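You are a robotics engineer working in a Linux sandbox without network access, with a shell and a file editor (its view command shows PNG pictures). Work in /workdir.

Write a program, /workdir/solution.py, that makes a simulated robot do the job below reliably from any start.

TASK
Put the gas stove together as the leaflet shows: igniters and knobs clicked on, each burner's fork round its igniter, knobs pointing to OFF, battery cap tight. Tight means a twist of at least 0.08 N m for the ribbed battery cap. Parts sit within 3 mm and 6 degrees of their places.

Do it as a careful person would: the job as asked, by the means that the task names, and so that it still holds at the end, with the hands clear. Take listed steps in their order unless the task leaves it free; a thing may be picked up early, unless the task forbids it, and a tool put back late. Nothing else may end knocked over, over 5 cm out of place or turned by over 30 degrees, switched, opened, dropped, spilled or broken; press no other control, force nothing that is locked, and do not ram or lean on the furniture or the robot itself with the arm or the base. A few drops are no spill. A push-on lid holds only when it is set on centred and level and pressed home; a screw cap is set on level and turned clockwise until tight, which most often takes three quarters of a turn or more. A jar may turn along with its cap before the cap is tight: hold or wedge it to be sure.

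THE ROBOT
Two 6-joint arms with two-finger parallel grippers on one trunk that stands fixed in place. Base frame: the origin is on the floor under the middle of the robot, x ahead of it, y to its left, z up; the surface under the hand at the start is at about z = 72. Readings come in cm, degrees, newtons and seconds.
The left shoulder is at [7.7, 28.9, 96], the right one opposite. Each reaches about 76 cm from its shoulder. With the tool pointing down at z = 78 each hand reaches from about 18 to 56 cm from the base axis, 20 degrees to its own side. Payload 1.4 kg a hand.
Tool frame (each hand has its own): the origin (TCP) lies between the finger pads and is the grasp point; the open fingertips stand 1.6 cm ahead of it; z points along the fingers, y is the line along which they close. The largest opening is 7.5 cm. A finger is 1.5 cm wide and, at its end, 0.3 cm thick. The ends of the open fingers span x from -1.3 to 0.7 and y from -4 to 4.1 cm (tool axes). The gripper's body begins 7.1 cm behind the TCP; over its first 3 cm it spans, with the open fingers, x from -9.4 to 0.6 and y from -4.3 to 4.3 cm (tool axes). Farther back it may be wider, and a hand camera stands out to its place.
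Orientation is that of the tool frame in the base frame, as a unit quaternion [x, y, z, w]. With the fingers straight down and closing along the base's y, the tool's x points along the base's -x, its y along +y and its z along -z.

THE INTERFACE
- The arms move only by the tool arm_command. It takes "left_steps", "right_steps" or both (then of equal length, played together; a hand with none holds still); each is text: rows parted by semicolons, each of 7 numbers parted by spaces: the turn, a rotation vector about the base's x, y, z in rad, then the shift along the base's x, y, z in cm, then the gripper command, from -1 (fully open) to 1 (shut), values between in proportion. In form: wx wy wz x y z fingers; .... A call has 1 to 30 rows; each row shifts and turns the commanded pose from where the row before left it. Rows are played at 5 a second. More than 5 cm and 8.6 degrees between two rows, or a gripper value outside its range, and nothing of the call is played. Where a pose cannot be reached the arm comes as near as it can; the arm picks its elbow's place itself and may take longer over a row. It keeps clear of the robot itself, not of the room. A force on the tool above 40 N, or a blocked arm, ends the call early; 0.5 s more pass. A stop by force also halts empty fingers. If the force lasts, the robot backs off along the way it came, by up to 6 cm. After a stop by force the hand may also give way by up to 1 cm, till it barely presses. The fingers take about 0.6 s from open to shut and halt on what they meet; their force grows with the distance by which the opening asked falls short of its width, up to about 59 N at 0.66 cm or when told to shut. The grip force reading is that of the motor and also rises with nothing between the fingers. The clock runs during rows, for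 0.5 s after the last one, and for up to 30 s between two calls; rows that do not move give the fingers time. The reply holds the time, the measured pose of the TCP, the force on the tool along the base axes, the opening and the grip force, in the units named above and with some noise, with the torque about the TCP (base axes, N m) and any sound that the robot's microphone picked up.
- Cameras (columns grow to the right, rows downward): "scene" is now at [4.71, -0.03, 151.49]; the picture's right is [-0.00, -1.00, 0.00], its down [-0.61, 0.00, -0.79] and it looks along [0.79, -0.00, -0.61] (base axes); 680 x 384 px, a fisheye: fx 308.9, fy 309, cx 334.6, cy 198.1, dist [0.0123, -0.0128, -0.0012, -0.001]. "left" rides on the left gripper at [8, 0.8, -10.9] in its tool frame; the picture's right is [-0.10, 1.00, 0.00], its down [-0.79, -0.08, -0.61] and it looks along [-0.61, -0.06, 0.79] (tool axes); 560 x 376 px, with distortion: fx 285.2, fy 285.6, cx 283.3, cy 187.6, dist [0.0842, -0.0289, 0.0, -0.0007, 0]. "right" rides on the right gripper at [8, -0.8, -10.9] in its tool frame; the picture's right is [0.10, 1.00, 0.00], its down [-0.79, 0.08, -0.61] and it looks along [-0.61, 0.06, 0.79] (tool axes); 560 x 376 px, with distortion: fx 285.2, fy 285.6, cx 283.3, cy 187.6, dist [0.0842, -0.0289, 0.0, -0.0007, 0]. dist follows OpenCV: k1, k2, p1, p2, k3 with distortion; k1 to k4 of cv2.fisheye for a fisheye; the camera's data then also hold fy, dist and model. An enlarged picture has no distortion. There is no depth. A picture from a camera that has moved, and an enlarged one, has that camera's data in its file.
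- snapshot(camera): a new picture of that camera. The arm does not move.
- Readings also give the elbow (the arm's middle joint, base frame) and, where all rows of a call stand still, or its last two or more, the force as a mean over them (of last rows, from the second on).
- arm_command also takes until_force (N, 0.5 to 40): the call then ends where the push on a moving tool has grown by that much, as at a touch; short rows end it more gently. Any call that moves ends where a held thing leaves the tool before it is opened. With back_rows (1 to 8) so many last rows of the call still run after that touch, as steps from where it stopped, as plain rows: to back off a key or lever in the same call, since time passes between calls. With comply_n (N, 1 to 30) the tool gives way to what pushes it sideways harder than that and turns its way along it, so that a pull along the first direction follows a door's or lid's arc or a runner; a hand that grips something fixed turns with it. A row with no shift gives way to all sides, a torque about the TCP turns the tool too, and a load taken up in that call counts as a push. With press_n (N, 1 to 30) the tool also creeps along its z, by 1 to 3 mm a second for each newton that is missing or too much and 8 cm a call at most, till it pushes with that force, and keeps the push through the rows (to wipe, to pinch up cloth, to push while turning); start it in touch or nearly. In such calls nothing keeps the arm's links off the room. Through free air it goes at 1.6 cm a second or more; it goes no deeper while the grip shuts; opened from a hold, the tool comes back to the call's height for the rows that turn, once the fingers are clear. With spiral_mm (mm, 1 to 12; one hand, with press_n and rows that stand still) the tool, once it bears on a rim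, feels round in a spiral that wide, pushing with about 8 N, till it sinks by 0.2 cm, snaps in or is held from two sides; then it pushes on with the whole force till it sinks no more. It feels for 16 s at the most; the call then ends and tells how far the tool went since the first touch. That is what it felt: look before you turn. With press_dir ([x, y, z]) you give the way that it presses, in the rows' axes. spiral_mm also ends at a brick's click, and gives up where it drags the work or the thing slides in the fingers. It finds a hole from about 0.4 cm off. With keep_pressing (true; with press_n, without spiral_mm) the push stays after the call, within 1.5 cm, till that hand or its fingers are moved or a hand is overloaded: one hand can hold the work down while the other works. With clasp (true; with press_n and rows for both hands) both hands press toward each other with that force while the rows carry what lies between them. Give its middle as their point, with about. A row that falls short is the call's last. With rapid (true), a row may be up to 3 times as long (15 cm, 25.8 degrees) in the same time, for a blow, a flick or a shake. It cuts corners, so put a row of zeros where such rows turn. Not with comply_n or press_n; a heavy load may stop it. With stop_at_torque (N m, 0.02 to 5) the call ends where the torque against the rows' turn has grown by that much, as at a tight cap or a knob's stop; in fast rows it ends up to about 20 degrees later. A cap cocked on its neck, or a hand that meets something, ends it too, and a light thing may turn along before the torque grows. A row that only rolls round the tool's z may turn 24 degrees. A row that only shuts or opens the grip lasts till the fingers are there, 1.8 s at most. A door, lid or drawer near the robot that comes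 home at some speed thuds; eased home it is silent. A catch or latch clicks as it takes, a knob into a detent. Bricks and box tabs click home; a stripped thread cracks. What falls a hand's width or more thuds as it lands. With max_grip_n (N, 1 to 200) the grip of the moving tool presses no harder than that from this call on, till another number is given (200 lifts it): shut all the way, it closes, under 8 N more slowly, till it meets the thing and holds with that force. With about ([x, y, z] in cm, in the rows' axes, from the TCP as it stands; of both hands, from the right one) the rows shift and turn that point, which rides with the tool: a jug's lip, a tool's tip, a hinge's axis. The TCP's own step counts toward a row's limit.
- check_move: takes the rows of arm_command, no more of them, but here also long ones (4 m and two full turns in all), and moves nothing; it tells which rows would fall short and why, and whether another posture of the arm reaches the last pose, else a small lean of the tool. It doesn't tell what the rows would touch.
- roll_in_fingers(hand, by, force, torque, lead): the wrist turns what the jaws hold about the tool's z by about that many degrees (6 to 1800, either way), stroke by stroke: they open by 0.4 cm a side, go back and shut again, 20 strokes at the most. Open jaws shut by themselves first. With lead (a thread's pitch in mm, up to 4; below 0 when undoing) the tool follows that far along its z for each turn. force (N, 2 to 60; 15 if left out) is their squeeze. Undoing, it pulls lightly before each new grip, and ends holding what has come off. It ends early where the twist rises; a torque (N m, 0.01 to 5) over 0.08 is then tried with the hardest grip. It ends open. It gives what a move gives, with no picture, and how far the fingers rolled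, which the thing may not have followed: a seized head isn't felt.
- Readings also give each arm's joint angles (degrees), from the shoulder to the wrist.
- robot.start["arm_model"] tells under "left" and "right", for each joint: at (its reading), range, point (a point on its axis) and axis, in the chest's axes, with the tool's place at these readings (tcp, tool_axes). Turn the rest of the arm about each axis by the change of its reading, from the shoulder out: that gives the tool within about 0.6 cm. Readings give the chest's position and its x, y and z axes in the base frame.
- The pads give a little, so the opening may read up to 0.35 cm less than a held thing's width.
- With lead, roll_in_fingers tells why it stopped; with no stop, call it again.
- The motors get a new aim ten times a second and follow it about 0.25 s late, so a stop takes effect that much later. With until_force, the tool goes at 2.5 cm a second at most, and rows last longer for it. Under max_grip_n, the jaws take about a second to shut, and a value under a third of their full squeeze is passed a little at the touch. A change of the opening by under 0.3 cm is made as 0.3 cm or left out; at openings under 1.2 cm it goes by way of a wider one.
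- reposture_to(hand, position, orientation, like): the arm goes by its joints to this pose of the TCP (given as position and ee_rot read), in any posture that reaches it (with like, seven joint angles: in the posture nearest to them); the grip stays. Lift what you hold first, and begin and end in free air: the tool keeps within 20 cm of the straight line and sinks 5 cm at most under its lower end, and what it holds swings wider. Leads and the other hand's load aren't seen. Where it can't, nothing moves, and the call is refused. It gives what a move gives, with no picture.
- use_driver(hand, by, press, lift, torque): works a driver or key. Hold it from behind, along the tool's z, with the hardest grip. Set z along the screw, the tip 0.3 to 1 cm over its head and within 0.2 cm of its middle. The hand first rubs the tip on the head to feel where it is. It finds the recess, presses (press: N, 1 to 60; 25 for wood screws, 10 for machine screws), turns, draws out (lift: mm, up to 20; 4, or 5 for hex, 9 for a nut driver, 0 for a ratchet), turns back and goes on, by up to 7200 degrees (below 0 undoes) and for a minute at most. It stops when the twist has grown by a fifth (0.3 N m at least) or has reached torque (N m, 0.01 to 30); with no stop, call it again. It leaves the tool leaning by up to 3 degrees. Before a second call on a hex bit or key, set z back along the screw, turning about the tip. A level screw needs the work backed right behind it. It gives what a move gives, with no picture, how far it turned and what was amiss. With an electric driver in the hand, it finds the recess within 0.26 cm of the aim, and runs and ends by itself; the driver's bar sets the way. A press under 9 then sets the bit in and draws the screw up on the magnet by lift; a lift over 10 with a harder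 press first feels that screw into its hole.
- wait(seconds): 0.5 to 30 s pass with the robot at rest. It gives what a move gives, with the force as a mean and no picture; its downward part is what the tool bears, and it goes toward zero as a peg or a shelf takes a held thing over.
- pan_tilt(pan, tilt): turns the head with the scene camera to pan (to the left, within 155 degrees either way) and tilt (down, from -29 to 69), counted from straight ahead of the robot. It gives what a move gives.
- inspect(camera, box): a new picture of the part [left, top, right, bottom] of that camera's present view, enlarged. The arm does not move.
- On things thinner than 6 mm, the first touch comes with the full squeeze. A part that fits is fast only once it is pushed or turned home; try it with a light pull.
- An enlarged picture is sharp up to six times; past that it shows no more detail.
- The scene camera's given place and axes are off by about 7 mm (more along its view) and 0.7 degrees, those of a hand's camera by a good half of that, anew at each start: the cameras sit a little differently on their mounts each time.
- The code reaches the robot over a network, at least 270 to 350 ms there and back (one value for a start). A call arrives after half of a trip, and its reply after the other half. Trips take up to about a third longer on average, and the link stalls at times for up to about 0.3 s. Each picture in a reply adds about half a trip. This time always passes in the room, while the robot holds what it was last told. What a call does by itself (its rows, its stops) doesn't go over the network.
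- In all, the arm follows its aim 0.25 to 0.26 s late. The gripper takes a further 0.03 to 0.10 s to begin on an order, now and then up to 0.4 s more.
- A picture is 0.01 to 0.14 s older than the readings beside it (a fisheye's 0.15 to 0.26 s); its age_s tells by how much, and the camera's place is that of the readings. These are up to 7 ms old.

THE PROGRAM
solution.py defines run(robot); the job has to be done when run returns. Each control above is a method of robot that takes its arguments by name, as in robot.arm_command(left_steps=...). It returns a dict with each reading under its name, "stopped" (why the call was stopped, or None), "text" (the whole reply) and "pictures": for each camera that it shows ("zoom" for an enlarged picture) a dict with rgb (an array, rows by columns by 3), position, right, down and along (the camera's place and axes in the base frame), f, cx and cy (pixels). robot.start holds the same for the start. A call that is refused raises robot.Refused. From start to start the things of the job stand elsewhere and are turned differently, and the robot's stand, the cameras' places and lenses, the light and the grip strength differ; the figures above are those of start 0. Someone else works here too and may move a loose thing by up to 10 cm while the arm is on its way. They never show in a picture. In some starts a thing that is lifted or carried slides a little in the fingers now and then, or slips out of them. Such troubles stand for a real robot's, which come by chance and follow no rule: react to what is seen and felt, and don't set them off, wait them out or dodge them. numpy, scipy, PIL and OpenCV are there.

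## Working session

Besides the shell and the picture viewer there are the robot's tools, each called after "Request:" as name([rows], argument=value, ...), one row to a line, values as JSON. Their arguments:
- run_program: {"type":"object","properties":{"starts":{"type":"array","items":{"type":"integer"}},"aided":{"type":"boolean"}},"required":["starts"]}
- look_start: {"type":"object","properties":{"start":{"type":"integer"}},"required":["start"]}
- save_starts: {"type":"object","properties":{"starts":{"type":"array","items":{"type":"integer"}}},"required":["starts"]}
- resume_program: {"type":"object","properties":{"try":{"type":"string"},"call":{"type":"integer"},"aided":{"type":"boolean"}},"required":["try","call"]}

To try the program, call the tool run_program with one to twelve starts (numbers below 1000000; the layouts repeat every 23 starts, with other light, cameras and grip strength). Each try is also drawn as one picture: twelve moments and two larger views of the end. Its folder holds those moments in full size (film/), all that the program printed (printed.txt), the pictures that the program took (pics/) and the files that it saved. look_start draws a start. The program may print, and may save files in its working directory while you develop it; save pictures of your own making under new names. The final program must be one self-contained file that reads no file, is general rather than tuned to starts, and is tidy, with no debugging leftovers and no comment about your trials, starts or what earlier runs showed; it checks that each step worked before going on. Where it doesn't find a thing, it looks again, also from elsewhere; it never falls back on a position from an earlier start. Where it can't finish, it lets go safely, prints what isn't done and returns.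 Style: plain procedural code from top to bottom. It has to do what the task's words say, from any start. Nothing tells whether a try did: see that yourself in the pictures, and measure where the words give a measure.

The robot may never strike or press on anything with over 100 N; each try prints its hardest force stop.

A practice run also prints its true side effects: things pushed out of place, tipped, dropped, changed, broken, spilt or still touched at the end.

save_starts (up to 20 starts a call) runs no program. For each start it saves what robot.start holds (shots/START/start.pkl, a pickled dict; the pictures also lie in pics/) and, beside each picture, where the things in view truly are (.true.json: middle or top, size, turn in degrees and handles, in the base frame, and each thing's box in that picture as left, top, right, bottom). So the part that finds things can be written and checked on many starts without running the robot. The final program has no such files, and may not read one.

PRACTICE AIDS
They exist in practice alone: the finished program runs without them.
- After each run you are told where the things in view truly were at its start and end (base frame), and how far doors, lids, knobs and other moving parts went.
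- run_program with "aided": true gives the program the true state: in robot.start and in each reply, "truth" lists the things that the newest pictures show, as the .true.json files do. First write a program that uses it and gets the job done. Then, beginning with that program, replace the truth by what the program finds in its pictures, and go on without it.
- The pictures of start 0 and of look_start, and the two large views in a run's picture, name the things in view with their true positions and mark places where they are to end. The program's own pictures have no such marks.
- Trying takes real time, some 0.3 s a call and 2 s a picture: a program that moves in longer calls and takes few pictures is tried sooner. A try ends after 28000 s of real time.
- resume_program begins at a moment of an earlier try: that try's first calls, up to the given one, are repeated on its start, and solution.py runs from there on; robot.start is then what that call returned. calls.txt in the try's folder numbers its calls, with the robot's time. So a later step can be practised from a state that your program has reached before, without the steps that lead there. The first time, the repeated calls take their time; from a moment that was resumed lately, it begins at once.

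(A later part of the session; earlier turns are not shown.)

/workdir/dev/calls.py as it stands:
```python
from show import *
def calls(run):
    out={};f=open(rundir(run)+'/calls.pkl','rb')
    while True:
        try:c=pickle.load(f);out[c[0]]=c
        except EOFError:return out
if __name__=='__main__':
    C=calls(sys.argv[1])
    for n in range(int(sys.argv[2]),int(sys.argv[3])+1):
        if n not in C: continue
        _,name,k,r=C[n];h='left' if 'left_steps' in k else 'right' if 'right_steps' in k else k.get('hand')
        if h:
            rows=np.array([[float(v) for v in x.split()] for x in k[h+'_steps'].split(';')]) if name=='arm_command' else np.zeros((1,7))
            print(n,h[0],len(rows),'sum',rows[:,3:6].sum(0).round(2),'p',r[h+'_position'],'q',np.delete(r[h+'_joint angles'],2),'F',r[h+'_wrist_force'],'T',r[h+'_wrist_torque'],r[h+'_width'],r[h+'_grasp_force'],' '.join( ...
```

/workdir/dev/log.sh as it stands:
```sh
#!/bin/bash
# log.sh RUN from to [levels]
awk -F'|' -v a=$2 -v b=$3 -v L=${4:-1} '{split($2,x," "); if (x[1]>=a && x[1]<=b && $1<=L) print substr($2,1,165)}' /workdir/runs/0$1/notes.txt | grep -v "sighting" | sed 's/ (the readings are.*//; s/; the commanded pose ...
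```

View /tmp/m.png

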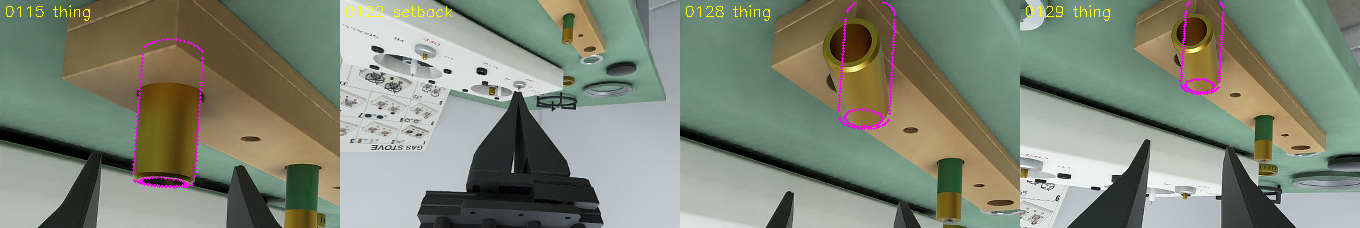

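```bash
cd /workdir/runs; for d in 02[4-9]_* 03[0-4]_*; do [ -f $d/notes.txt ] && awk -v d=$d '/== /{step=$0} /gripped/{g=$1; n++} /STOP.*left the tool/{print d, step, "|", g, $1, $5, $6} /has slid/{print d, step, "SLID", $1} END{print d, "grips", n}' $d/notes.txt; done | sed 's/[01]|//g'; cd ../dev; python calls.py 34_start9 118 122 | cut -c1-400
```

```text
024_start0 grips 5
024_start1 38 ==  5 drip ring 1 t 184 SLID 56
024_start1 119 ==  17 battery cap 0 t 451 | 127 231 row 10
024_start1 grips 5
024_start3 38 ==  4 drip ring -1 t 182 SLID 58
024_start3 186 ==  fetched t 661 | 196 298 row 14
024_start3 grips 7
024_start7 38 ==  5 drip ring 1 t 181 SLID 58
024_start7 grips 6
025_start3 grips 11
026_start3 grips 
027_start10 2746 ==  18 pan support -1 t 6486 SLID 2765
027_start10 grips 13
027_start2 328 ==  7 small burner head 1 t 1033 | 337 338 row 5
027_start2 grips 27
027_start4 395 ==  10 large burner cap -1 t 1443 | 403 404 row 6
027_start4 grips 32
027_start5 620 ==  fetched t 1956 | 628 763 row 13
027_start5 grips 25
028_start10 grips 
029_start0 grips 
031_start10 grips 
032_start10 352 ==  6 large burner head -1 t 1026 | 363 392 row 4
032_start10 1089 ==  11 small burner cap 1 t 3118 SLID 1129
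032_start10 1089 ==  11 small burner cap 1 t 3118 | 1157 1158 row 6
032_start10 1480 ==  17 battery cap 0 t 4213 SLID 1495
032_start10 1480 ==  17 battery cap 0 t 4213 SLID 1517
032_start10 grips 20
032_start2 grips 28
032_start6 grips 23
032_start8 152 ==  5 drip ring 1 t 469 SLID 177
032_start8 grips 24
033_start6 grips 2
034_start11 425 ==  10 large burner cap -1 t 1076 | 433 434 row 5
034_start11 462 ==  11 small burner cap 1 t 1153 | 472 474 row 7
034_start11 grips 22
034_start12 362 ==  12 bezel -1 t 1096 SLID 413
034_start12 445 ==  13 bezel 1 t 1323 SLID 559
034_start12 864 ==  18 pan support -1 t 3064 SLID 879
034_start12 grips 27
034_start13 grips 22
034_start9 110 ==  3 mixer tube 1 t 376 | 119 121 row 7
034_start9 611 ==  17 battery cap 0 t 1860 | 618 620 row 4
034_start9 grips 23
118 r 1 sum [0. 0. 0.] p [34.42, -1.69, 76.85] q [ 45.4  28.6 139.5 -34.9  92.5   5.1] F [-0.6, -0.4, 1.8] T [0.0, -0.02, 0.0] 1.68 24.4 
119 r 2 sum [0. 0. 0.] p [34.42, -1.69, 76.85] q [ 45.4  28.6 139.5 -34.9  92.5   5.1] F [0.0, -0.8, 3.0] T [-0.01, 0.04, -0.01] 1.68 24.4 
120 r 6 sum [0.96 0.96 5.27] p [34.41, -1.72, 80.03] q [ 45.3  21.1 138.9 -26.9  92.5   5. ] F [-0.3, -0.4, -3.6] T [0.05, -0.03, 0.0] 1.68 24.2 
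121 r 28 sum [29.78 -1.1   0.66] p [34.39, -1.97, 89.35] q [ 45.    4.7 130.3  -0.8  92.2   4.8] F [-1.0, -0.7, -1.7] T [0.06, -0.05, -0.02] 0.02 0.1 stopped in row 7 (right hand): the held thing left the tool; the commanded pose is now the measured one
```

```bash
cd /workdir/dev; python show.py 34_start9 4 340 615 627 628 654 656 673 675 682 686 688 693 695
```

```text
(no output)
```

View /tmp/m.png

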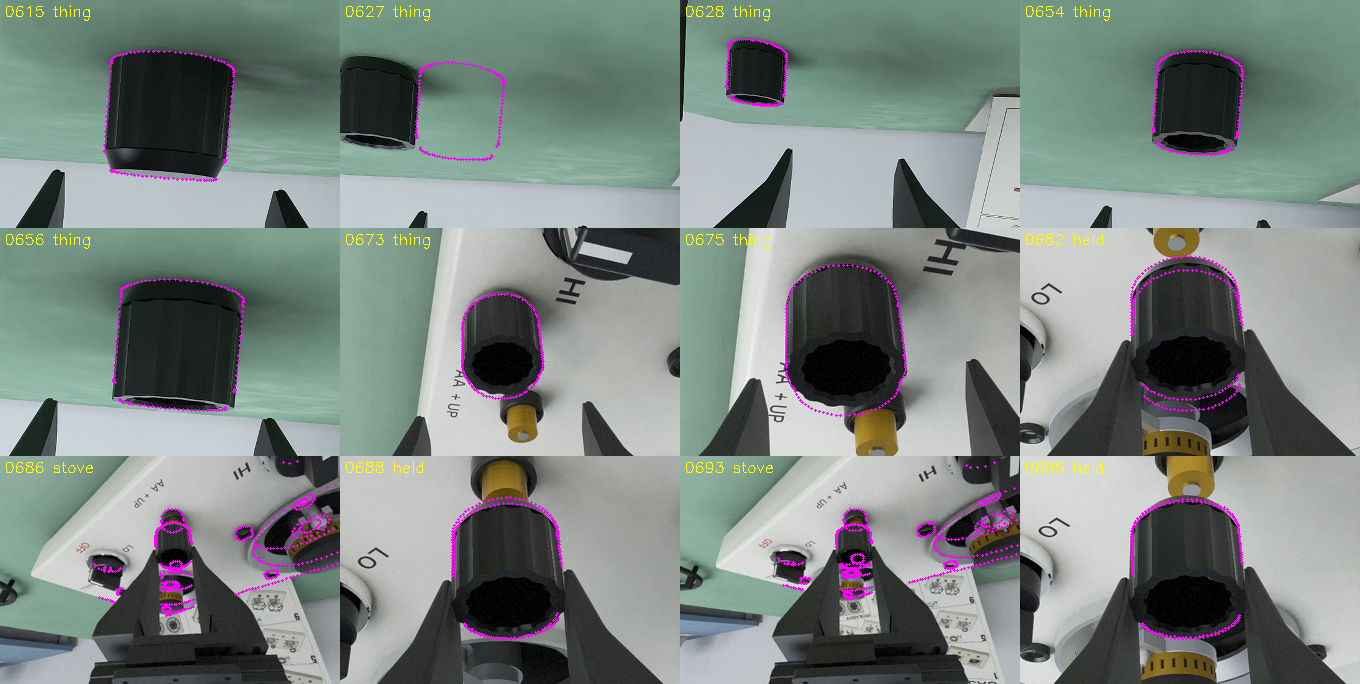

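```bash
cd /workdir/dev; grep -n "== " ../runs/034_start11/notes.txt | sed -n 5,7p; ./log.sh 34_start11 175 245 2 | cut -c1-150 | head -70
```

```text
223:0|141 ==  4 drip ring -1 t 479
284:0|200 ==  5 drip ring 1 t 595
359:0|326 == FAILED drip ring 1
176 thing drip ring 0.97 [-0.05,0.06,-0.,0.13,-0.15,0.02] 0.03
176 short 1.27
177 settled 0 off 0.16 dz -0.12 turn [0.32,0.33,-0.12]
177 short 0.06
177 down [-0.32,-0.33,0.12,0.01,0.12,0.12] [-4.2,-1.2,4.4]
179 thick 0.80
184 thing drip ring 0.95 [0.02,-0.09,0.,0.07,0.25,0.1] 0.13
184 short 1.17
185 settled 0 off 0.15 dz -0.09 turn [0.08,0.19,0.01]
185 short -0.03
185 down [-0.08,-0.19,-0.01,0.1,0.08,0.08] [-1.6,-2.2,3.4]
187 gripped 0.63 [-0.79,0.3,-0.57,0.29,0.36,-0.11] gap 0.72
190 held 0.91 [1.,0.45,-2.75,-0.36,0.13,0.11]
191 stove 0.92 [-0.06,0.03,0.01,-0.07,-0.08,-0.08]
193 settled 1 off 0.09 dz -1.39 turn [0.84,1.55,0.42]
193    aimed off [0.31,0.,2.49] turn [-0.39,-1.72,-0.42] F [0.,1.,-1.] w 0.63 
195 stove 0.93 [0.04,0.4,-0.08,-0.05,0.04,-0.18]
195    entered off [-0.2,-0.22,0.6] turn [-0.72,0.13,-0.32] F [-3.,-0.,5.] w 0.63 
199 stove 0.93 [-0.04,0.15,-0.03,0.07,0.16,-0.09]
200 seated drip ring 0.85 [-0.21,0.08,0.,0.1,-0.02,0.02]
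200    truth TRUE-EST z 0.00 tilt 0
200 ==  5 drip ring 1 t 595
200 plan drip ring False 35.18 right 52.00
205 ASTRAY [0.11,-0.29,0.81,-6.99,0.55,0.31]
209 thing drip ring 0.47 [0.98,1.21,0.,-1.49,1.01,1.14] 1.09
209 plan drip ring False 32.34 left 52.00
213 thing drip ring 0.27 [1.52,-1.61,-0.,0.45,3.54,-0.32] 0.67
214 thing drip ring 0.95 [-0.69,-0.76,0.,1.48,5.22,-1.28] -0.14
214 plan drip ring False 35.09 right 52.00
217 ASTRAY [0.16,-0.23,1.8,-7.15,0.54,0.63]
221 thing drip ring 0.93 [-0.,0.05,0.,-0.18,-0.45,0.15] 0.01
222 STOP stopped in row 3 (right hand): the force on the tool passed its limit at 40 N
222 SETBACK stopped in row 3 (right hand): the force on the tool passed its limit at 40 N
227 plan drip ring False 34.97 right 52.00
228 ASTRAY [-0.05,-0.45,1.82,-8.94,-0.25,0.4]
231 SETBACK the right arm does not get where it is sent
236 plan drip ring False 34.97 right 52.00
237 ASTRAY [0.01,-0.41,1.11,-8.66,-0.06,0.16]
240 SETBACK the right arm does not get where it is sent
245 plan drip ring False 34.97 right 52.00
```

```bash
cd /workdir/dev; ./log.sh 34_start11 673 783 1 | cut -c1-150 | head -120; grep "sighting knob" ../runs/034_start11/notes.txt | head -20
```

```text
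673 ==  fetched t 1771
673 plan battery cap False 26.09 left 20.00
676 thing battery cap 0.70 [-0.44,0.36,0.,-0.01,-0.19,-0.03] 6.17
678 thing battery cap 0.69 [-0.22,0.07,0.,0.15,0.17,-0.09] 6.08
682 down [1.33,-0.28,0.1,-0.09,-0.01,-0.02] [-1.6,1.5,1.9]
684 gripped 2.90 [1.06,-1.13,-0.16,-0.25,0.04,-0.07] gap -0.14
687 held 0.69 [-0.39,0.2,0.14,-0.01,0.,-0.02]
687 held 0.69 [-0.47,0.44,0.17,0.,0.,-0.05]
687 held 0.69 [-0.5,0.5,0.19,0.01,0.,-0.06]
688 stove 0.88 [0.16,-0.01,-0.09,-0.01,-0.16,-0.07]
697    aimed off [0.26,0.03,2.96] turn [-0.63,-1.14,-0.08] F [3.,-1.,0.] w 2.90 
699 stove 0.82 [0.09,0.06,0.05,0.04,0.05,-0.09]
699    entered off [-0.34,-0.07,0.96] turn [-0.53,1.22,-0.15] F [1.,0.,2.] w 2.90 
700 stove 0.83 [0.1,0.07,0.05,0.04,0.05,-0.08]
701    aimed off [0.12,-0.02,1.15] turn [-0.35,0.1,-0.01] F [1.,-1.,-1.] w 2.90 
703 stove 0.82 [0.12,0.13,0.07,0.05,0.1,-0.13]
703    entered off [0.16,0.,0.54] turn [-0.35,0.32,-0.1] F [-2.,0.,5.] w 2.90 
704 stroke 0 9 0.12 lag [0.03,0.42,-0.09,-0.4,-0.2,0.06] [0.13,0.04,0.09] [-9.9,3.7,0.8] 2.90
710 regrip [-0.84,0.52,0.31,-0.07,0.01,0.01]
713 stroke 1 18 0.12 lag [0.46,0.63,-0.05,-0.36,0.02,-0.16] [0.19,0.08,0.08] [-9.7,2.6,-0.2] 2.88
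718 regrip [-0.32,-0.12,0.18,0.08,0.09,-0.02]
721 stroke 2 18 0.12 lag [-0.03,0.66,-0.13,-0.38,-0.21,-0.14] [0.15,0.18,0.08] [-6.8,1.1,1.2] 2.90
725 regrip [-0.18,0.18,0.13,-0.03,0.1,0.26]
728 stroke 3 18 0.12 lag [0.04,0.43,-0.,-0.4,-0.16,0.13] [0.17,0.04,0.05] [-9.1,2.6,1.5] 2.94
733 regrip [-0.21,0.31,-0.01,-0.05,0.14,0.25]
736 stroke 4 18 0.12 lag [-0.05,0.37,0.08,-0.38,-0.15,0.11] [0.12,0.05,0.09] [-9.9,3.4,0.7] 2.94
742 regrip [-0.27,-0.23,0.18,-0.06,0.11,0.4]
745 stroke 5 18 0.12 lag [0.36,0.55,-0.12,-0.36,-0.05,-0.21] [0.07,-0.07,0.07] [-8.6,3.,-1.] 2.92
752 regrip [-0.48,-0.08,0.32,0.01,0.03,0.61]
755 stroke 6 18 0.12 lag [0.13,0.53,0.14,-0.37,-0.05,0.16] [0.07,0.09,0.1] [-9.2,2.6,0.2] 2.90
762 regrip [-0.42,0.47,0.09,-0.09,0.12,0.06]
765 STOP stopped in row 20 (left hand): the torque grew by the amount asked
765 turned 142.14 0.12
765 stroke 7 18 0.18 lag [-0.04,1.,1.47,-0.36,-0.15,0.03] [-0.01,-0.07,0.03] [-0.9,-0.8,-0.2] 2.92
773 regrip [-1.14,-0.2,0.08,0.14,-0.1,0.39]
776 STOP stopped in row 3 (left hand): the torque grew by the amount asked
776 turned 3.30 0.18
781 stove 0.90 [0.29,-0.04,0.04,0.08,0.15,0.02]
782 seated battery cap 0.77 [1.24,1.62,0.09,-0.05,0.03,0.07]
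782    truth TRUE-EST z -6.20 tilt 0
782 ==  18 pan support -1 t 2308
782 plan pan support False 38.48 left 25.00
2|13 sighting knob 1.84 [72.79,-24.78,72.] -34.98 True
2|13 sighting knob 1.77 [80.08,29.84,72.] -98.13 True
2|13 sighting knob 1.77 [72.78,-24.82,72.] -34.84 False
2|13 sighting knob 1.71 [80.07,29.82,72.] -98.18 False
2|13 sighting knob 0.58 [74.8,-32.6,71.93] 130.96 False
2|13 sighting knob -0.30 [27.92,-44.49,71.97] 169.67 False
2|599 sighting knob 1.73 [80.12,29.83,72.] -98.06 True
2|599 sighting knob 1.69 [80.09,29.81,72.01] -98.19 False
2|599 sighting knob -0.27 [27.86,-44.71,71.96] 164.83 False
2|604 sighting knob 1.71 [80.12,29.83,72.] -98.12 True
2|604 sighting knob 1.68 [80.09,29.81,72.] -98.32 False
2|604 sighting knob -0.27 [27.83,-44.69,72.] 164.12 False
2|609 sighting knob 1.70 [80.12,29.83,72.] -98.05 True
2|609 sighting knob 1.69 [80.09,29.81,72.] -98.27 False
2|609 sighting knob -0.15 [27.86,-44.75,71.96] 164.09 False
2|614 sighting knob 1.70 [80.11,29.82,72.] -98.12 True
2|614 sighting knob 1.67 [80.08,29.81,72.01] -98.23 False
2|614 sighting knob -0.24 [27.89,-44.62,71.95] 167.76 False
```

```bash
cd /workdir/dev; python calls.py 34_start11 200 231 | cut -c1-260; python show.py 34_start11 3 460 209 213 214 221 223 232
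```

```text
201 l 30 sum [-41.85  34.71  18.17] p [10.5, 52.72, 101.68] q [-78.9  -0.5  96.4  82.2  90.1   0.6] F [0.0, -1.3, 0.2] T [-0.02, -0.04, 0.08] 1.93 0.1 stops so far: 3, the hardest at 40 N
202 l 3 sum [-2.49  0.34  0.  ] p [8.0, 53.09, 101.71] q [-85.1  -0.5  96.3  82.2  90.1   0.7] F [0.3, -0.3, -0.1] T [-0.06, 0.0, 0.06] 1.93 0.0 stops so far: 3, the hardest at 40 N
203 r 6 sum [ 0.   -0.02  0.18] p [7.6, -53.24, 101.4] q [-85.3   0.4  96.3  82.2  90.8  -0.8] F [0.7, 0.4, -1.8] T [-0.04, -0.01, 0.05] 1.89 0.1 stops so far: 3, the hardest at 40 N
204 r 1 sum [0. 0. 0.] p [7.61, -53.25, 101.41] q [-85.3   0.4  96.3  82.2  90.8  -0.9] F [0.2, -0.7, -0.3] T [0.0, -0.02, 0.0] 1.89 0.1 stops so far: 3, the hardest at 40 N
205 r 26 sum [ 31.56   3.13 -27.66] p [40.15, -51.19, 73.74] q [-43.   80.1  42.   84.1  51.3 -48.3] F [1.7, -0.9, 0.5] T [-0.19, -0.15, 0.03] 1.89 0.1 stops so far: 3, the hardest at 40 N
206 r 6 sum [ 0.14 -0.13  0.25] p [40.13, -51.16, 73.74] q [-43.   80.   42.3  84.   51.3 -48.2] F [-3.2, 4.2, 1.2] T [-0.23, -0.15, 0.0] 1.89 0.0 stops so far: 3, the hardest at 40 N
207 r 1 sum [0. 0. 0.] p [40.4, -51.4, 73.88] q [-43.   80.   41.5  84.   51.3 -48.3] F [2.4, -3.0, -0.5] T [0.02, 0.03, -0.03] 1.89 0.1 stops so far: 3, the hardest at 40 N
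208 r 4 sum [-0.78  0.91  0.16] p [40.27, -51.32, 73.87] q [-43.2  79.9  42.   83.9  51.  -48.3] F [-5.5, 8.0, 1.2] T [-0.25, -0.14, 0.02] 1.89 0.1 stops so far: 3, the hardest at 40 N
210 r 22 sum [-31.64  -2.64  27.3 ] p [7.89, -53.26, 101.81] q [-85.3  -0.4  96.   82.1  89.9  -0.6] F [1.1, 0.3, 1.0] T [-0.01, -0.01, 0.02] 1.89 0.1 stops so far: 3, the hardest at 40 N
211 l 30 sum [ 48.92 -56.37  -9.33] p [56.02, -2.61, 92.29] q [28.8 43.  69.9 26.4 89.1 72.5] F [-7.1, 3.9, -0.3] T [0.13, 0.0, 0.0] 1.93 0.0 stops so far: 3, the hardest at 40 N
212 l 16 sum [-21.64 -27.28 -15.2 ] p [34.79, -31.04, 78.34] q [60.8 68.4 65.8 -6.2 89.3 93.1] F [-0.4, -0.7, 1.4] T [0.07, 0.05, -0.04] 1.93 0.1 stops so far: 3, the hardest at 40 N
215 l 30 sum [-15.24  79.07  24.53] p [19.88, 48.53, 101.76] q [-52.9  -0.6  96.3  82.3  90.4   0.3] F [0.5, -0.7, 0.2] T [-0.03, 0.01, 0.07] 1.93 0.2 stops so far: 3, the hardest at 40 N
216 l 7 sum [-12.05   4.58   0.  ] p [7.95, 53.16, 101.89] q [-85.   -0.7  96.   82.3  90.4   0.5] F [1.5, 0.5, 1.3] T [0.03, 0.03, 0.03] 1.93 0.2 stops so far: 3, the hardest at 40 N
217 r 28 sum [ 33.34   8.91 -27.73] p [42.27, -44.82, 73.27] q [-33.6  79.9  44.6  83.7  51.6 -48.9] F [-2.1, 2.5, 0.9] T [-0.2, -0.2, 0.04] 1.89 0.0 stops so far: 3, the hardest at 40 N
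218 r 6 sum [ 0.17 -0.11  0.24] p [42.53, -45.01, 73.41] q [-33.6  79.7  44.1  83.5  51.6 -48.8] F [-6.6, 6.9, 1.5] T [-0.2, -0.28, -0.02] 1.89 0.1 stops so far: 3, the hardest at 40 N
219 r 1 sum [0. 0. 0.] p [42.72, -45.1, 73.49] q [-33.6  79.7  43.7  83.5  51.6 -48.8] F [0.2, -0.9, 0.1] T [0.01, -0.03, 0.0] 1.89 0.0 stops so far: 3, the hardest at 40 N
220 r 4 sum [-0.72  0.55  0.49] p [42.87, -45.28, 73.57] q [-33.7  79.6  43.4  83.5  51.5 -49.3] F [-6.3, 6.8, 1.0] T [-0.2, -0.21, -0.02] 1.89 0.1 stops so far: 3, the hardest at 40 N
222 r 4 sum [-0.73  2.14  1.31] p [42.2, -44.59, 73.33] q [-33.5  79.6  45.3  83.6  51.3 -49.1] F [-4.6, 3.6, 0.1] T [-0.05, -0.03, 0.0] 1.89 0.0 stops so far: 4, the hardest at 40 N stopped in row 3 (right hand): the force on the tool passed its limit at 40 N
224 r 6 sum [-0.15 -1.89  1.99] p [43.72, -46.37, 74.36] q [-34.5  79.1  41.4  83.4  51.1 -49.7] F [1.3, -0.1, -1.1] T [-0.11, -0.26, -0.07] 3.11 0.0 stops so far: 4, the hardest at 40 N
225 r 1 sum [0. 0. 0.] p [43.94, -46.42, 74.49] q [-34.4  78.8  41.5  83.1  51.  -49.7] F [-5.2, 4.6, 0.5] T [-0.03, -0.11, 0.01] 3.11 0.0 stops so far: 4, the hardest at 40 N
226 r 6 sum [ 0.16 -0.11  4.26] p [45.13, -47.2, 76.79] q [-34.3  76.   40.2  83.5  51.  -49.7] F [4.5, -2.9, -1.7] T [-0.21, -0.31, 0.01] 3.11 0.1 stops so far: 4, the hardest at 40 N
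227 r 1 sum [0. 0. 0.] p [44.99, -47.07, 76.63] q [-34.3  75.9  40.9  83.2  50.9 -49.7] F [-3.1, 2.6, -0.1] T [0.02, -0.08, 0.01] 3.11 0.0 stops so far: 4, the hardest at 40 N
228 r 12 sum [-3.77  2.46 -3.44] p [42.74, -45.67, 73.22] q [-34.3  80.3  43.   83.4  51.2 -49.5] F [-8.1, 6.0, 3.7] T [-0.37, -0.58, 0.08] 1.87 0.0 stops so far: 4, the hardest at 40 N
229 r 6 sum [ 0.17 -0.11  0.24] p [43.02, -45.85, 73.43] q [-34.3  80.2  42.4  83.3  51.2 -49.5] F [-7.8, 5.9, 1.5] T [-0.21, -0.3, 0.0] 1.89 0.1 stops so far: 4, the hardest at 40 N
230 r 1 sum [0. 0. 0.] p [43.32, -46.04, 73.56] q [-34.4  80.   41.9  83.2  51.2 -49.5] F [-5.4, 4.4, 0.1] T [-0.08, -0.06, 0.03] 1.89 0.1 stops so far: 4, the hardest at 40 N
231 r 4 sum [-1.36  0.63  0.02] p [43.26, -46.02, 73.51] q [-34.4  80.2  41.8  83.3  51.3 -49.7] F [-4.3, 3.3, 1.2] T [-0.11, -0.23, -0.06] 1.89 0.1 stops so far: 4, the hardest at 40 N
```

View /tmp/m.png

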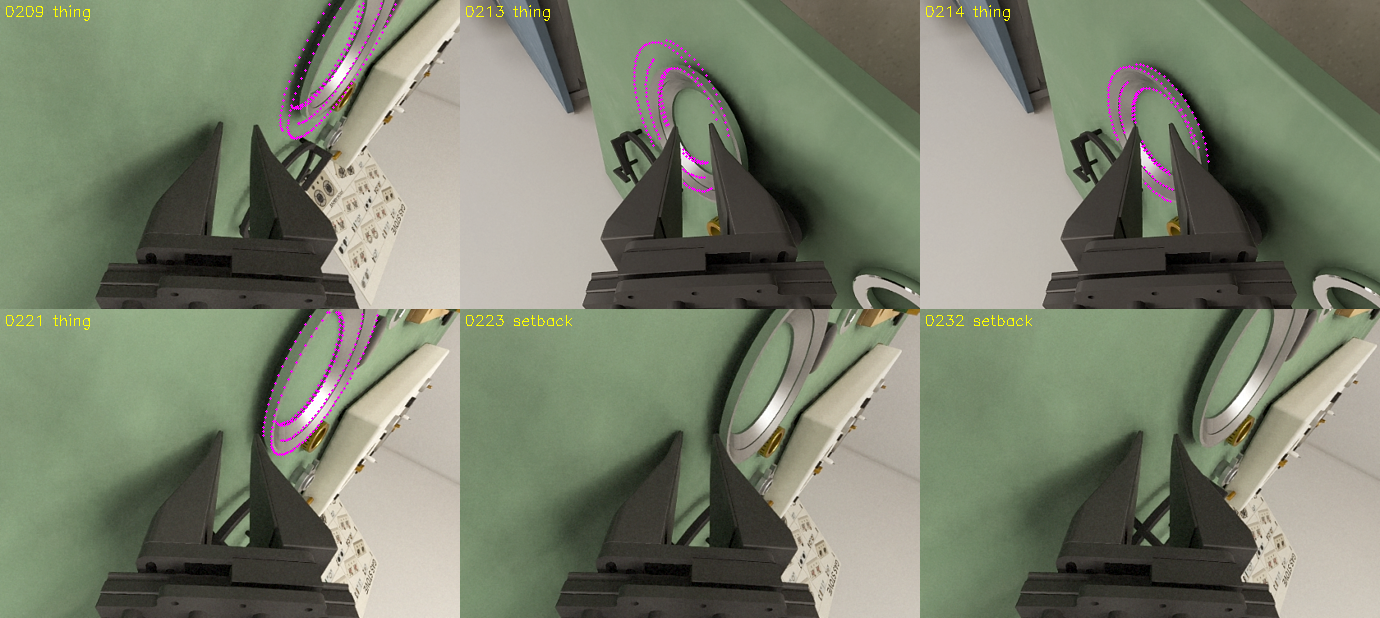

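```bash
cd /workdir/dev; ./log.sh 34_start11 141 176 2 | cut -c1-150 | head -40; python calls.py 34_start11 142 174 | cut -c1-175 | head -40
```

```text
141 seated mixer tube 0.81 [-1.07,-0.78,-0.03,0.02,-0.01,-0.03]
141    truth TRUE-EST z 0.00 tilt 0
141 ==  4 drip ring -1 t 479
141 plan drip ring False 33.09 left 52.00
144 thing drip ring 0.94 [-0.42,-0.02,0.,0.06,-0.41,0.03] 0.04
146 thing drip ring 0.95 [0.,0.1,-0.,-0.01,-0.,-0.05] -0.00
146 short 1.16
147 STOP stopped in row 3 (left hand): the force on the tool passed its limit at 40 N
147 SETBACK stopped in row 3 (left hand): the force on the tool passed its limit at 40 N
152 plan drip ring False 33.44 left 52.00
154 thing drip ring 0.94 [0.06,-0.06,0.,-0.13,0.16,0.03] 0.03
156 thing drip ring 0.95 [-0.07,0.05,-0.,0.13,-0.19,0.] 0.03
156 short 1.31
157 STOP stopped in row 3 (left hand): the force on the tool passed its limit at 40 N
157 SETBACK stopped in row 3 (left hand): the force on the tool passed its limit at 40 N
162 plan drip ring False 33.51 left 52.00
164 thing drip ring 0.93 [0.05,-0.04,0.,-0.11,0.19,-0.01] 0.02
166 thing drip ring 0.96 [-0.03,0.04,-0.,0.12,-0.19,-0.] 0.02
166 short 1.33
167 STOP stopped in row 3 (left hand): the force on the tool passed its limit at 40 N
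167 SETBACK stopped in row 3 (left hand): the force on the tool passed its limit at 40 N
172 plan drip ring False 33.49 left 52.00
174 thing drip ring 0.94 [0.05,-0.06,0.,-0.12,0.17,-0.] 0.01
176 thing drip ring 0.97 [-0.05,0.06,-0.,0.13,-0.15,0.02] 0.03
176 short 1.27
142 r 29 sum [-56.19 -50.09  15.54] p [7.62, -53.28, 101.44] q [-85.3   0.5  96.1  82.2  90.8  -0.9] F [0.3, -3.7, 2.3] T [0.0, 0.01, 0.06] 3.0 0.1 
143 l 24 sum [ 24.03   0.25 -25.56] p [31.57, 53.04, 75.9] q [-64.4  37.7 144.2 -38.4  50.7  49.6] F [-1.7, -1.8, 2.7] T [-0.01, 0.07, 0.03] 1.89 0.0 
145 l 4 sum [ 1.9  -0.22 -1.36] p [33.59, 52.82, 74.91] q [-61.   41.9 142.1 -43.   51.8  53.5] F [-3.0, -1.3, 3.2] T [-0.03, -0.03, -0.08] 1.89 0.1 
147 l 3 sum [ 1.23  0.14 -0.99] p [34.35, 52.81, 74.13] q [-59.8  44.2 140.5 -43.9  52.4  54.7] F [0.2, 0.1, 0.2] T [0.01, 0.04, 0.01] 1.89 0.1 stops so far: 1, the hardest at
149 l 6 sum [-1.72 -0.21  1.71] p [32.88, 52.73, 75.36] q [-62.1  40.2 143.1 -41.   51.3  52.8] F [2.2, 0.9, -3.2] T [0.05, 0.0, 0.06] 3.09 0.0 stops so far: 1, the hardest at
150 l 1 sum [0. 0. 0.] p [32.84, 52.57, 75.26] q [-62.1  40.2 143.2 -40.8  51.3  52.5] F [-0.9, -0.8, -0.5] T [0.02, 0.01, 0.0] 3.09 0.1 stops so far: 1, the hardest at 40 N
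151 l 6 sum [0.11 0.2  4.21] p [33.27, 53.39, 79.47] q [-62.   29.8 143.1 -31.8  51.4  52.6] F [2.1, 1.5, -3.3] T [0.09, -0.02, -0.04] 3.09 0.1 stops so far: 1, the hardest at
152 l 1 sum [0. 0. 0.] p [33.21, 53.16, 79.35] q [-62.   29.9 143.1 -31.1  51.4  52.6] F [0.0, 0.3, -1.2] T [-0.05, 0.02, -0.01] 3.09 0.1 stops so far: 1, the hardest at 40 N
153 l 4 sum [-1.98 -1.72 -4.07] p [31.65, 52.09, 75.82] q [-63.7  37.6 145.  -38.   50.5  50.3] F [1.4, -0.6, 2.0] T [-0.09, 0.08, 0.1] 1.89 0.0 stops so far: 1, the hardest a
155 l 4 sum [ 2.26  1.36 -1.12] p [33.36, 52.99, 74.9] q [-61.6  41.9 141.7 -41.9  51.3  52.8] F [-2.8, -0.5, 3.1] T [-0.04, -0.03, -0.07] 1.89 0.0 stops so far: 1, the hardes
157 l 3 sum [ 1.38 -0.05 -0.94] p [34.35, 52.81, 74.11] q [-59.9  44.4 140.4 -43.8  52.1  54.7] F [0.6, -0.1, -0.1] T [0.0, 0.04, 0.04] 1.89 0.2 stops so far: 2, the hardest a
159 l 6 sum [-1.73 -0.23  1.72] p [32.84, 52.63, 75.35] q [-62.1  40.2 143.  -40.6  51.   52.3] F [2.1, 0.6, -4.0] T [0.03, -0.01, 0.08] 3.09 0.0 stops so far: 2, the hardest 
160 l 1 sum [0. 0. 0.] p [32.82, 52.5, 75.27] q [-62.1  40.2 143.  -40.4  51.   52.3] F [0.1, -1.0, -0.6] T [-0.01, 0.01, 0.0] 3.09 0.2 stops so far: 2, the hardest at 40 N
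161 l 6 sum [0.11 0.2  4.21] p [33.28, 53.33, 79.41] q [-62.   30.  143.  -31.7  51.1  52.3] F [2.7, 1.7, -3.3] T [0.06, 0.0, 0.03] 3.09 0.0 stops so far: 2, the hardest at 40
162 l 1 sum [0. 0. 0.] p [33.21, 53.09, 79.29] q [-62.   30.1 143.  -31.   51.1  52.4] F [0.0, 0.4, -1.4] T [0.0, 0.02, 0.0] 3.09 0.0 stops so far: 2, the hardest at 40 N
163 l 4 sum [-1.99 -1.68 -3.98] p [31.64, 52.05, 75.87] q [-63.6  37.4 145.5 -38.6  50.7  50.4] F [0.9, 0.4, 2.4] T [-0.07, 0.07, 0.13] 1.89 0.0 stops so far: 2, the hardest a
165 l 4 sum [ 2.28  1.39 -1.16] p [33.32, 52.9, 74.86] q [-61.5  41.7 141.9 -41.6  51.6  52.9] F [-2.4, -2.2, 2.9] T [-0.05, -0.01, -0.08] 1.89 0.1 stops so far: 2, the hardes
167 l 3 sum [ 1.37 -0.05 -0.94] p [34.4, 52.73, 74.14] q [-59.6  44.1 140.4 -43.3  52.5  54.5] F [0.2, -0.6, 0.1] T [0.0, -0.02, 0.0] 1.89 0.0 stops so far: 3, the hardest at 
169 l 6 sum [-1.72 -0.22  1.69] p [33.01, 52.47, 75.27] q [-61.7  40.2 143.1 -40.7  51.4  52.8] F [2.0, 0.9, -5.1] T [0.01, -0.03, 0.05] 3.09 0.1 stops so far: 3, the hardest 
170 l 1 sum [0. 0. 0.] p [32.98, 52.38, 75.21] q [-61.6  40.2 143.1 -40.4  51.4  52.7] F [0.5, -1.0, -0.2] T [0.0, -0.02, 0.01] 3.09 0.0 stops so far: 3, the hardest at 40 N
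171 l 6 sum [0.11 0.2  4.21] p [33.47, 53.21, 79.37] q [-61.6  30.1 143.  -31.8  51.4  52.8] F [2.5, 1.5, -3.7] T [0.06, -0.03, 0.01] 3.09 0.0 stops so far: 3, the hardest at 
172 l 1 sum [0. 0. 0.] p [33.37, 52.98, 79.27] q [-61.5  30.1 143.  -31.   51.4  52.8] F [0.0, -0.4, -0.9] T [-0.02, -0.01, -0.03] 3.09 0.1 stops so far: 3, the hardest at 40 
173 l 4 sum [-2.17 -1.56 -3.95] p [31.61, 52.01, 75.74] q [-63.7  37.7 145.1 -38.1  50.4  50.4] F [1.5, 0.0, 1.4] T [-0.06, 0.05, 0.1] 1.89 0.1 stops so far: 3, the hardest at
```

```bash
cd /workdir/dev; ./log.sh 34_start12 362 590 1 | cut -c1-125 | grep -v " stove " | head -130
```

```text
362 seated small burner cap 0.76 [0.29,-0.34,-0.03,0.01,-0.06,0.02]
362    truth TRUE-EST z -0.01 tilt 0
362 ==  12 bezel -1 t 1096
362 plan bezel False 14.15 left 10.00
364 thing bezel 0.85 [0.01,-0.02,-0.,0.03,-0.01,0.09] 0.08
366 thing bezel 0.88 [-0.01,-0.02,-0.,-0.01,0.05,0.04] 0.12
370 down [0.07,1.12,0.18,-0.28,0.14,-0.4] [-3.5,1.3,8.1]
372 gripped 4.50 [-0.24,-1.22,0.09,-0.3,-0.08,0.04] gap -0.39
375 held 0.86 [0.06,0.03,-0.01,-0.23,0.02,-0.03]
379    aimed off [0.17,0.07,1.15] turn [-1.27,-0.31,-0.07] F [2.,-1.,-0.] w 4.50 
381    entered off [-0.14,-0.21,0.67] turn [-1.29,0.44,-0.36] F [-2.,0.,6.] w 4.50 
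383 held 0.84 [-0.15,-3.47,0.07,0.05,0.,-0.04]
387    aimed off [1.03,-0.01,4.7] turn [-0.35,-3.65,-0.06] F [-1.,0.,1.] w 4.50 
389    entered off [-0.3,0.04,0.33] turn [-0.42,1.24,0.06] F [-4.,1.,5.] w 4.49 
394 seated bezel 0.40 [6.04,0.35,-0.,-0.03,0.03,0.38]
394    truth TRUE-EST z 0.50 tilt 13
397 seated bezel 0.40 [6.18,1.76,0.,-0.02,0.05,0.29]
397    truth TRUE-EST z 0.50 tilt 13
402 SETBACK the bezel does not sit right
407 held 0.35 [-0.4,-4.67,0.06,-0.06,0.02,0.]
407 held 0.87 [-0.19,-17.78,-0.01,-0.11,0.02,-0.26]
413 SETBACK the bezel has slid in the fingers
418 plan bezel False 14.16 left 10.00
420 thing bezel 0.85 [0.04,-0.01,-0.,0.31,-0.06,0.03] 0.15
422 thing bezel 0.85 [0.02,-0.03,-0.,0.02,0.11,0.] 0.15
424 down [0.02,1.08,0.26,-0.39,0.03,-0.41] [-3.8,1.1,9.]
426 gripped 4.39 [-0.16,-1.17,0.18,-0.38,0.07,0.05] gap -0.40
429 held 0.87 [0.01,-0.02,-0.01,-0.27,0.04,-0.03]
437    aimed off [0.28,0.02,1.46] turn [-0.46,-0.7,0.24] F [4.,-1.,-1.] w 4.39 
440    entered off [0.1,0.03,0.09] turn [0.16,0.15,0.16] F [-3.,0.,4.] w 4.39 
445 seated bezel 0.86 [-0.15,0.04,-0.,-0.03,-0.04,0.03]
445    truth TRUE-EST z -0.00 tilt 0
445 ==  13 bezel 1 t 1323
445 plan bezel False 21.24 right 20.00
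448 thing bezel 0.87 [-0.17,0.13,-0.,-0.26,-0.16,-0.04] -0.05
450 thing bezel 0.86 [-0.1,0.06,0.,0.,-0.07,-0.06] -0.11
452 down [-0.43,0.79,-0.1,-0.19,0.03,-0.15] [-4.5,-0.9,6.5]
454 gripped 4.43 [0.18,-0.93,-0.09,-0.17,-0.22,0.05] gap -0.18
457 held 0.86 [-0.14,-0.03,0.05,-0.13,0.01,0.]
469    aimed off [-0.03,-0.03,1.04] turn [0.49,-0.25,-0.16] F [-2.,-2.,-1.] w 4.37 
472    entered off [-0.2,0.,0.42] turn [0.25,0.54,-0.02] F [-0.,-2.,5.] w 4.37 
474 held 0.37 [-0.41,-1.31,0.13,-0.35,0.07,0.11]
474 held 0.87 [-1.79,-13.33,0.45,-0.07,-0.,0.12]
485 far off
497 far off
509 far off
521 far off
533    aimed off [-0.42,-0.19,1.76] turn [0.11,-7.75,0.09] F [-2.,-1.,0.] w 4.38 
535    entered off [-1.01,-0.07,0.64] turn [0.1,-6.85,0.17] F [-1.,-0.,4.] w 4.38 
537 held 0.85 [-0.89,-7.45,0.36,-0.06,-0.,0.01]
548 far off
549 STOP stopped in row 4 (right hand): the arm was blocked
549 SETBACK stopped in row 4 (right hand): the arm was blocked
554 held 0.87 [-0.2,-1.01,0.04,-0.01,0.,0.]
559 SETBACK the bezel has slid in the fingers
564 plan bezel False 21.24 right 20.00
566 thing bezel 0.86 [-0.05,0.18,-0.,0.16,0.02,0.01] -0.09
568 thing bezel 0.87 [0.,0.05,-0.,-0.04,0.05,-0.04] -0.13
570 down [-0.25,-0.03,0.31,-0.01,0.04,-0.18] [-3.2,-1.5,6.1]
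572 gripped 4.37 [0.09,-0.11,0.22,0.01,-0.05,-0.] gap -0.18
575 held 0.85 [0.1,0.11,-0.04,-0.09,0.,-0.]
580    aimed off [0.17,0.02,1.05] turn [-0.09,-0.34,-0.1] F [1.,0.,0.] w 4.37 
582    entered off [-0.03,0.03,0.2] turn [-0.42,0.36,-0.12] F [0.,-0.,4.] w 4.37 
587 seated bezel 0.85 [-0.05,-0.09,0.,-0.,-0.05,0.01]
587    truth TRUE-EST z -0.00 tilt 0
587 ==  14 battery 0 t 1850
587 plan battery False 20.12 left 15.00
```

```bash
cd /workdir/dev; ./log.sh 34_start13 423 745 1 | cut -c1-135 | grep -v " stove " | head -120
```

```text
423 seated battery 0.80 [0.28,0.,-0.04,0.01,0.02,0.04]
423    truth TRUE-EST z 0.01 tilt 0
423 ==  15 knob -1 t 1258
423 plan knob True 62.27 left 48.00
425 thing knob 0.53 [-0.29,-0.17,2.77,0.15,-0.21,0.1] 0.10
427 thing knob 0.67 [-0.29,0.38,175.95,-0.02,-0.09,-0.03] 0.07
427 SETBACK the knob does not stand as it seemed to
432 plan knob True 136.05 left 48.00
434 thing knob 0.69 [0.1,0.31,-178.45,-0.,-0.12,0.01] 0.07
434 plan knob True 62.00 left 48.00
436 thing knob 0.59 [0.09,-0.36,1.02,-0.02,-0.05,0.03] 0.10
438 thing knob 0.69 [-0.07,-0.44,0.14,-0.03,-0.09,-0.] 0.10
441 down [-0.61,0.51,-0.82,-0.03,0.07,-0.17] [-8.,-1.1,5.8]
443 gripped 3.47 [-0.58,-0.49,-0.15,-0.01,-0.17,0.01] gap -0.20
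449 ==  fetched t 1334
449 plan knob False 12.35 left 10.00
451 thing knob 0.72 [-0.48,0.14,1.85,0.07,0.14,0.01] 6.22
453 thing knob 0.66 [-0.13,0.07,0.04,0.,-0.01,0.01] 6.22
455 down [0.52,0.35,-0.17,-0.14,-0.01,-0.24] [-5.8,-0.1,2.5]
457 gripped 1.01 [0.6,-0.36,-0.27,-0.13,-0.07,0.02] gap -0.23
460 held 0.90 [-0.41,-0.02,-0.23,-0.17,-0.01,0.01]
464    aimed off [0.15,0.03,1.24] turn [0.48,-0.73,-0.03] F [-1.,-1.,-2.] w 1.01 
466    entered off [-0.2,0.17,0.7] turn [0.48,0.11,0.19] F [-3.,0.,6.] w 1.01 
468 held 0.95 [-0.07,-0.16,0.14,0.01,0.,-0.01]
470    aimed off [0.25,-0.04,1.7] turn [0.36,-1.01,-0.08] F [-2.,-1.,-1.] w 1.01 
473    entered off [-0.03,0.06,0.08] turn [0.31,0.4,0.02] F [-1.,-0.,4.] w 1.01 
474    pushed 16 off [0.03,0.02,0.12] turn [0.34,0.29,0.02] F [-4.,1.,2.] w 1.01 
475    pushed 20 off [0.04,0.07,0.13] turn [0.34,0.29,0.02] F [-8.,2.,-1.] w 1.01 
476 HEARD heard: snap
476    pushed 24 off [0.06,-0.01,0.03] turn [0.34,0.29,0.02] F [0.,0.,2.] w 1.01 
481 seated knob 0.83 [-0.03,-0.6,1.39,-0.03,-0.,0.]
481    truth TRUE-EST z 0.00 tilt 0
481 ==  16 knob 1 t 1448
481 plan knob True 81.61 right 51.00
485 thing knob 0.58 [0.13,-0.41,-2.84,0.,-0.04,-0.02] -0.02
487 thing knob 0.37 [-0.83,-0.1,170.67,-0.31,-0.25,-0.12] -0.13
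488 thing knob 0.55 [-0.61,-0.28,173.7,-0.23,-0.4,-0.14] -0.15
488 SETBACK the knob does not stand as it seemed to
493 plan knob True 154.11 right 51.00
495 thing knob 0.55 [-0.05,-0.11,-171.38,0.05,0.35,0.02] -0.13
495 plan knob True 84.14 right 51.00
497 thing knob 0.67 [0.3,-0.34,-2.57,-0.06,0.11,0.05] -0.08
499 thing knob 0.54 [-0.5,-0.17,175.34,-0.2,-0.2,-0.1] -0.18
499 SETBACK the knob does not stand as it seemed to
504 plan knob True 154.67 right 51.00
506 thing knob 0.53 [-0.05,-0.28,-172.77,0.05,0.34,0.03] -0.15
506 plan knob True 84.49 right 51.00
508 thing knob 0.66 [0.41,-0.33,-2.56,-0.09,0.14,0.06] -0.09
510 thing knob 0.56 [-0.52,-0.29,175.45,-0.18,-0.19,-0.09] -0.17
510 SETBACK the knob does not stand as it seemed to
515 plan knob True 153.84 right 51.00
517 thing knob 0.57 [-0.02,-0.31,-172.94,0.04,0.34,0.02] -0.15
517 plan knob True 84.49 right 51.00
519 thing knob 0.65 [0.43,-0.32,-2.48,-0.09,0.2,0.06] -0.09
521 thing knob 0.64 [-0.03,0.55,0.12,0.06,0.14,-0.05] -0.14
524 down [0.83,-0.62,0.49,-0.,-0.09,-0.13] [-5.6,-0.6,5.7]
526 gripped 3.47 [0.44,0.85,-0.16,-0.01,0.14,0.01] gap -0.13
532 ==  fetched t 1586
532 plan knob False 40.30 right 25.00
534 thing knob 0.80 [0.12,-0.04,-0.07,0.05,-0.11,0.02] 6.22
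536 thing knob 0.71 [-0.02,-0.04,0.01,-0.01,-0.03,-0.03] 6.19
539 down [-0.7,0.5,0.07,-0.25,0.05,-0.35] [-2.4,-0.5,5.5]
541 gripped 1.01 [-0.56,-0.59,0.21,-0.17,-0.04,0.07] gap -0.34
544 held 0.96 [0.63,0.33,-0.27,-0.31,0.02,0.05]
549    aimed off [0.22,0.02,1.4] turn [0.68,-0.68,-0.13] F [1.,1.,0.] w 1.01 
552    entered off [-0.02,0.04,0.63] turn [0.55,0.05,0.] F [-5.,-3.,5.] w 1.01 
554 held 0.90 [0.11,0.69,-0.05,0.04,-0.,-0.02]
555    aimed off [0.21,0.,1.75] turn [0.18,-0.86,-0.18] F [6.,4.,-1.] w 1.01 
558    entered off [-0.07,-0.06,0.59] turn [0.19,0.26,-0.35] F [-6.,-3.,4.] w 1.01 
560 held 0.89 [0.03,-0.18,0.21,0.02,-0.,0.02]
561    aimed off [0.51,0.03,1.94] turn [0.02,-1.06,0.02] F [-4.,-3.,1.] w 1.01 
563    entered off [0.26,0.06,0.97] turn [-0.03,-0.32,0.16] F [-2.,-1.,6.] w 1.01 
565 held 0.83 [-0.,-0.31,-0.33,-0.02,0.,-0.]
566    aimed off [-0.02,-0.03,1.4] turn [0.1,-0.53,-0.31] F [7.,5.,-1.] w 1.01 
568    entered off [-0.21,-0.01,0.76] turn [-0.01,-0.04,-0.18] F [-2.,-1.,4.] w 1.01 
570 held 0.86 [-0.03,0.18,0.19,0.01,-0.,-0.]
575    aimed off [0.2,0.13,1.73] turn [0.33,-1.,-0.12] F [0.,1.,-1.] w 1.01 
578    entered off [-0.07,0.01,0.15] turn [0.13,0.2,-0.18] F [1.,1.,5.] w 1.01 
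579    pushed 16 off [-0.01,0.,0.26] turn [0.,-0.02,-0.19] F [-2.,-0.,3.] w 1.01 
580 HEARD heard: snap
580    pushed 20 off [0.02,-0.06,0.15] turn [0.06,-0.18,-0.27] F [2.,1.,2.] w 1.01 
585 seated knob 0.72 [-0.36,-0.09,-0.58,0.,-0.02,0.01]
585    truth TRUE-EST z 0.00 tilt 0
585 ==  17 battery cap 0 t 1782
585 plan battery cap False 60.42 right 35.00
587 thing battery cap 0.80 [0.15,0.06,0.,-0.07,0.37,-0.04] -0.04
589 thing battery cap 0.87 [0.02,0.1,0.,0.05,-0.03,-0.04] -0.08
590 down [-0.13,-0.43,-0.15,-0.04,-0.09,0.3] [-3.5,-0.1,1.4]
592 gripped 2.89 [-0.22,0.41,-0.02,0.1,0.1,0.26] gap 0.26
595 held 0.80 [-0.05,0.2,0.04,0.02,-0.,0.03]
599    aimed off [0.14,0.02,2.55] turn [-0.27,-0.58,-0.28] F [2.,2.,-1.] w 2.89 
601    entered off [-0.46,-0.19,0.85] turn [-0.27,1.22,-0.31] F [1.,0.,2.] w 2.89 
603    aimed off [0.18,-0.01,1.2] turn [0.25,-0.27,0.03] F [2.,2.,-0.] w 2.89 
605    entered off [0.04,0.,0.64] turn [0.23,0.23,0.03] F [-1.,-2.,5.] w 2.89 
606 stroke 0 4 0.12 lag [0.15,-0.39,0.03,-0.05,0.11,0.01] [0.,-0.01,0.08] [-7.3,-8.1,1.] 2.89
612 regrip [0.05,-0.55,0.01,-0.04,0.14,0.23]
615 stroke 1 8 0.12 lag [0.,-0.8,0.58,0.01,0.12,-0.] [-0.16,0.,0.1] [-7.,-7.3,1.4] 2.92
619 regrip [0.14,-0.22,0.01,-0.1,0.05,0.29]
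622 stroke 2 8 0.12 lag [0.18,-0.76,0.39,-0.02,0.11,0.18] [-0.05,-0.04,0.1] [-7.9,-6.5,0.8] 2.92
625 regrip [0.33,-0.18,-0.23,-0.03,-0.02,0.23]
628 stroke 3 8 0.12 lag [0.08,-0.29,0.25,-0.02,0.09,0.22] [-0.05,-0.06,0.07] [-7.8,-7.7,1.] 2.92
633 regrip [0.19,-0.67,0.32,-0.08,0.06,0.09]
636 stroke 4 8 0.12 lag [0.02,-0.44,0.47,-0.07,0.09,-0.07] [0.01,-0.11,0.09] [-7.3,-7.,0.4] 2.92
641 regrip [0.55,-0.69,0.15,-0.02,0.07,0.24]
644 stroke 5 8 0.12 lag [-0.15,-0.55,0.65,-0.03,0.1,-0.03] [-0.17,0.01,0.11] [-4.5,-5.9,0.6] 2.96
649 regrip [0.2,-0.32,-0.01,-0.26,-0.,-0.13]
652 stroke 6 8 0.12 lag [-0.31,-0.2,0.73,-0.2,0.09,-0.35] [-0.16,-0.06,0.09] [-6.6,-6.3,0.1] 2.96
656 regrip [-0.03,-0.04,0.08,-0.18,-0.03,0.1]
659 stroke 7 8 0.12 lag [0.02,-0.29,0.47,-0.14,0.1,-0.09] [-0.02,0.01,0.09] [-6.7,-7.7,1.3] 2.92
663 regrip [0.13,0.34,0.2,-0.03,-0.06,-0.18]
666 stroke 8 8 0.12 lag [-0.06,-0.29,0.32,-0.02,0.1,-0.25] [-0.06,-0.06,0.08] [-6.9,-7.6,0.] 2.92
670 regrip [0.12,0.2,0.06,-0.11,-0.05,-0.19]
673 stroke 9 8 0.12 lag [-0.13,0.07,0.91,-0.09,0.07,-0.24] [-0.19,-0.05,0.07] [-4.7,-4.6,0.5] 2.89
676 regrip [0.16,-0.04,-0.,0.02,-0.09,0.17]
679 stroke 10 8 0.12 lag [0.16,-0.29,0.39,-0.08,0.1,0.06] [-0.07,-0.02,0.1] [-7.9,-7.4,0.3] 2.89
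683 regrip [0.21,-0.18,0.13,-0.01,-0.02,0.27]
686 stroke 11 8 0.12 lag [0.39,-0.53,0.46,-0.08,0.09,0.11] [-0.05,-0.04,0.11] [-8.3,-7.6,1.4] 2.89
690 regrip [0.21,-0.27,-0.16,-0.02,0.01,0.22]
693 stroke 12 8 0.12 lag [0.06,-0.29,0.72,-0.13,0.07,-0.32] [-0.17,-0.02,0.11] [-6.7,-6.9,-0.1] 2.92
696 regrip [0.24,-0.11,-0.11,-0.02,-0.08,0.16]
```

```bash
cd /workdir/dev; python - <<'E'
import cv2,glob
print(sorted(glob.glob('/workdir/runs/034_start11/film/*'))[:20])
E
python show.py 34_start11 3 460 144 146 148 survey
```

```text
['/workdir/runs/034_start11/film/00_0s.png', '/workdir/runs/034_start11/film/01_81s.png', '/workdir/runs/034_start11/film/02_125s.png', '/workdir/runs/034_start11/film/03_205s.png', '/workdir/runs/034_start11/film/04_328s.png', '/workdir/runs/034_start11/film/05_456s.png', '/workdir/runs/034_start11/film/06_696s.png', '/workdir/runs/034_start11/film/07_905s.png', '/workdir/runs/034_start11/film/08_1076s.png', '/workdir/runs/034_start11/film/09_1128s.png', '/workdir/runs/034_start11/film/10_1318s.png', '/workdir/runs/034_start11/film/11_1567s.png']
```

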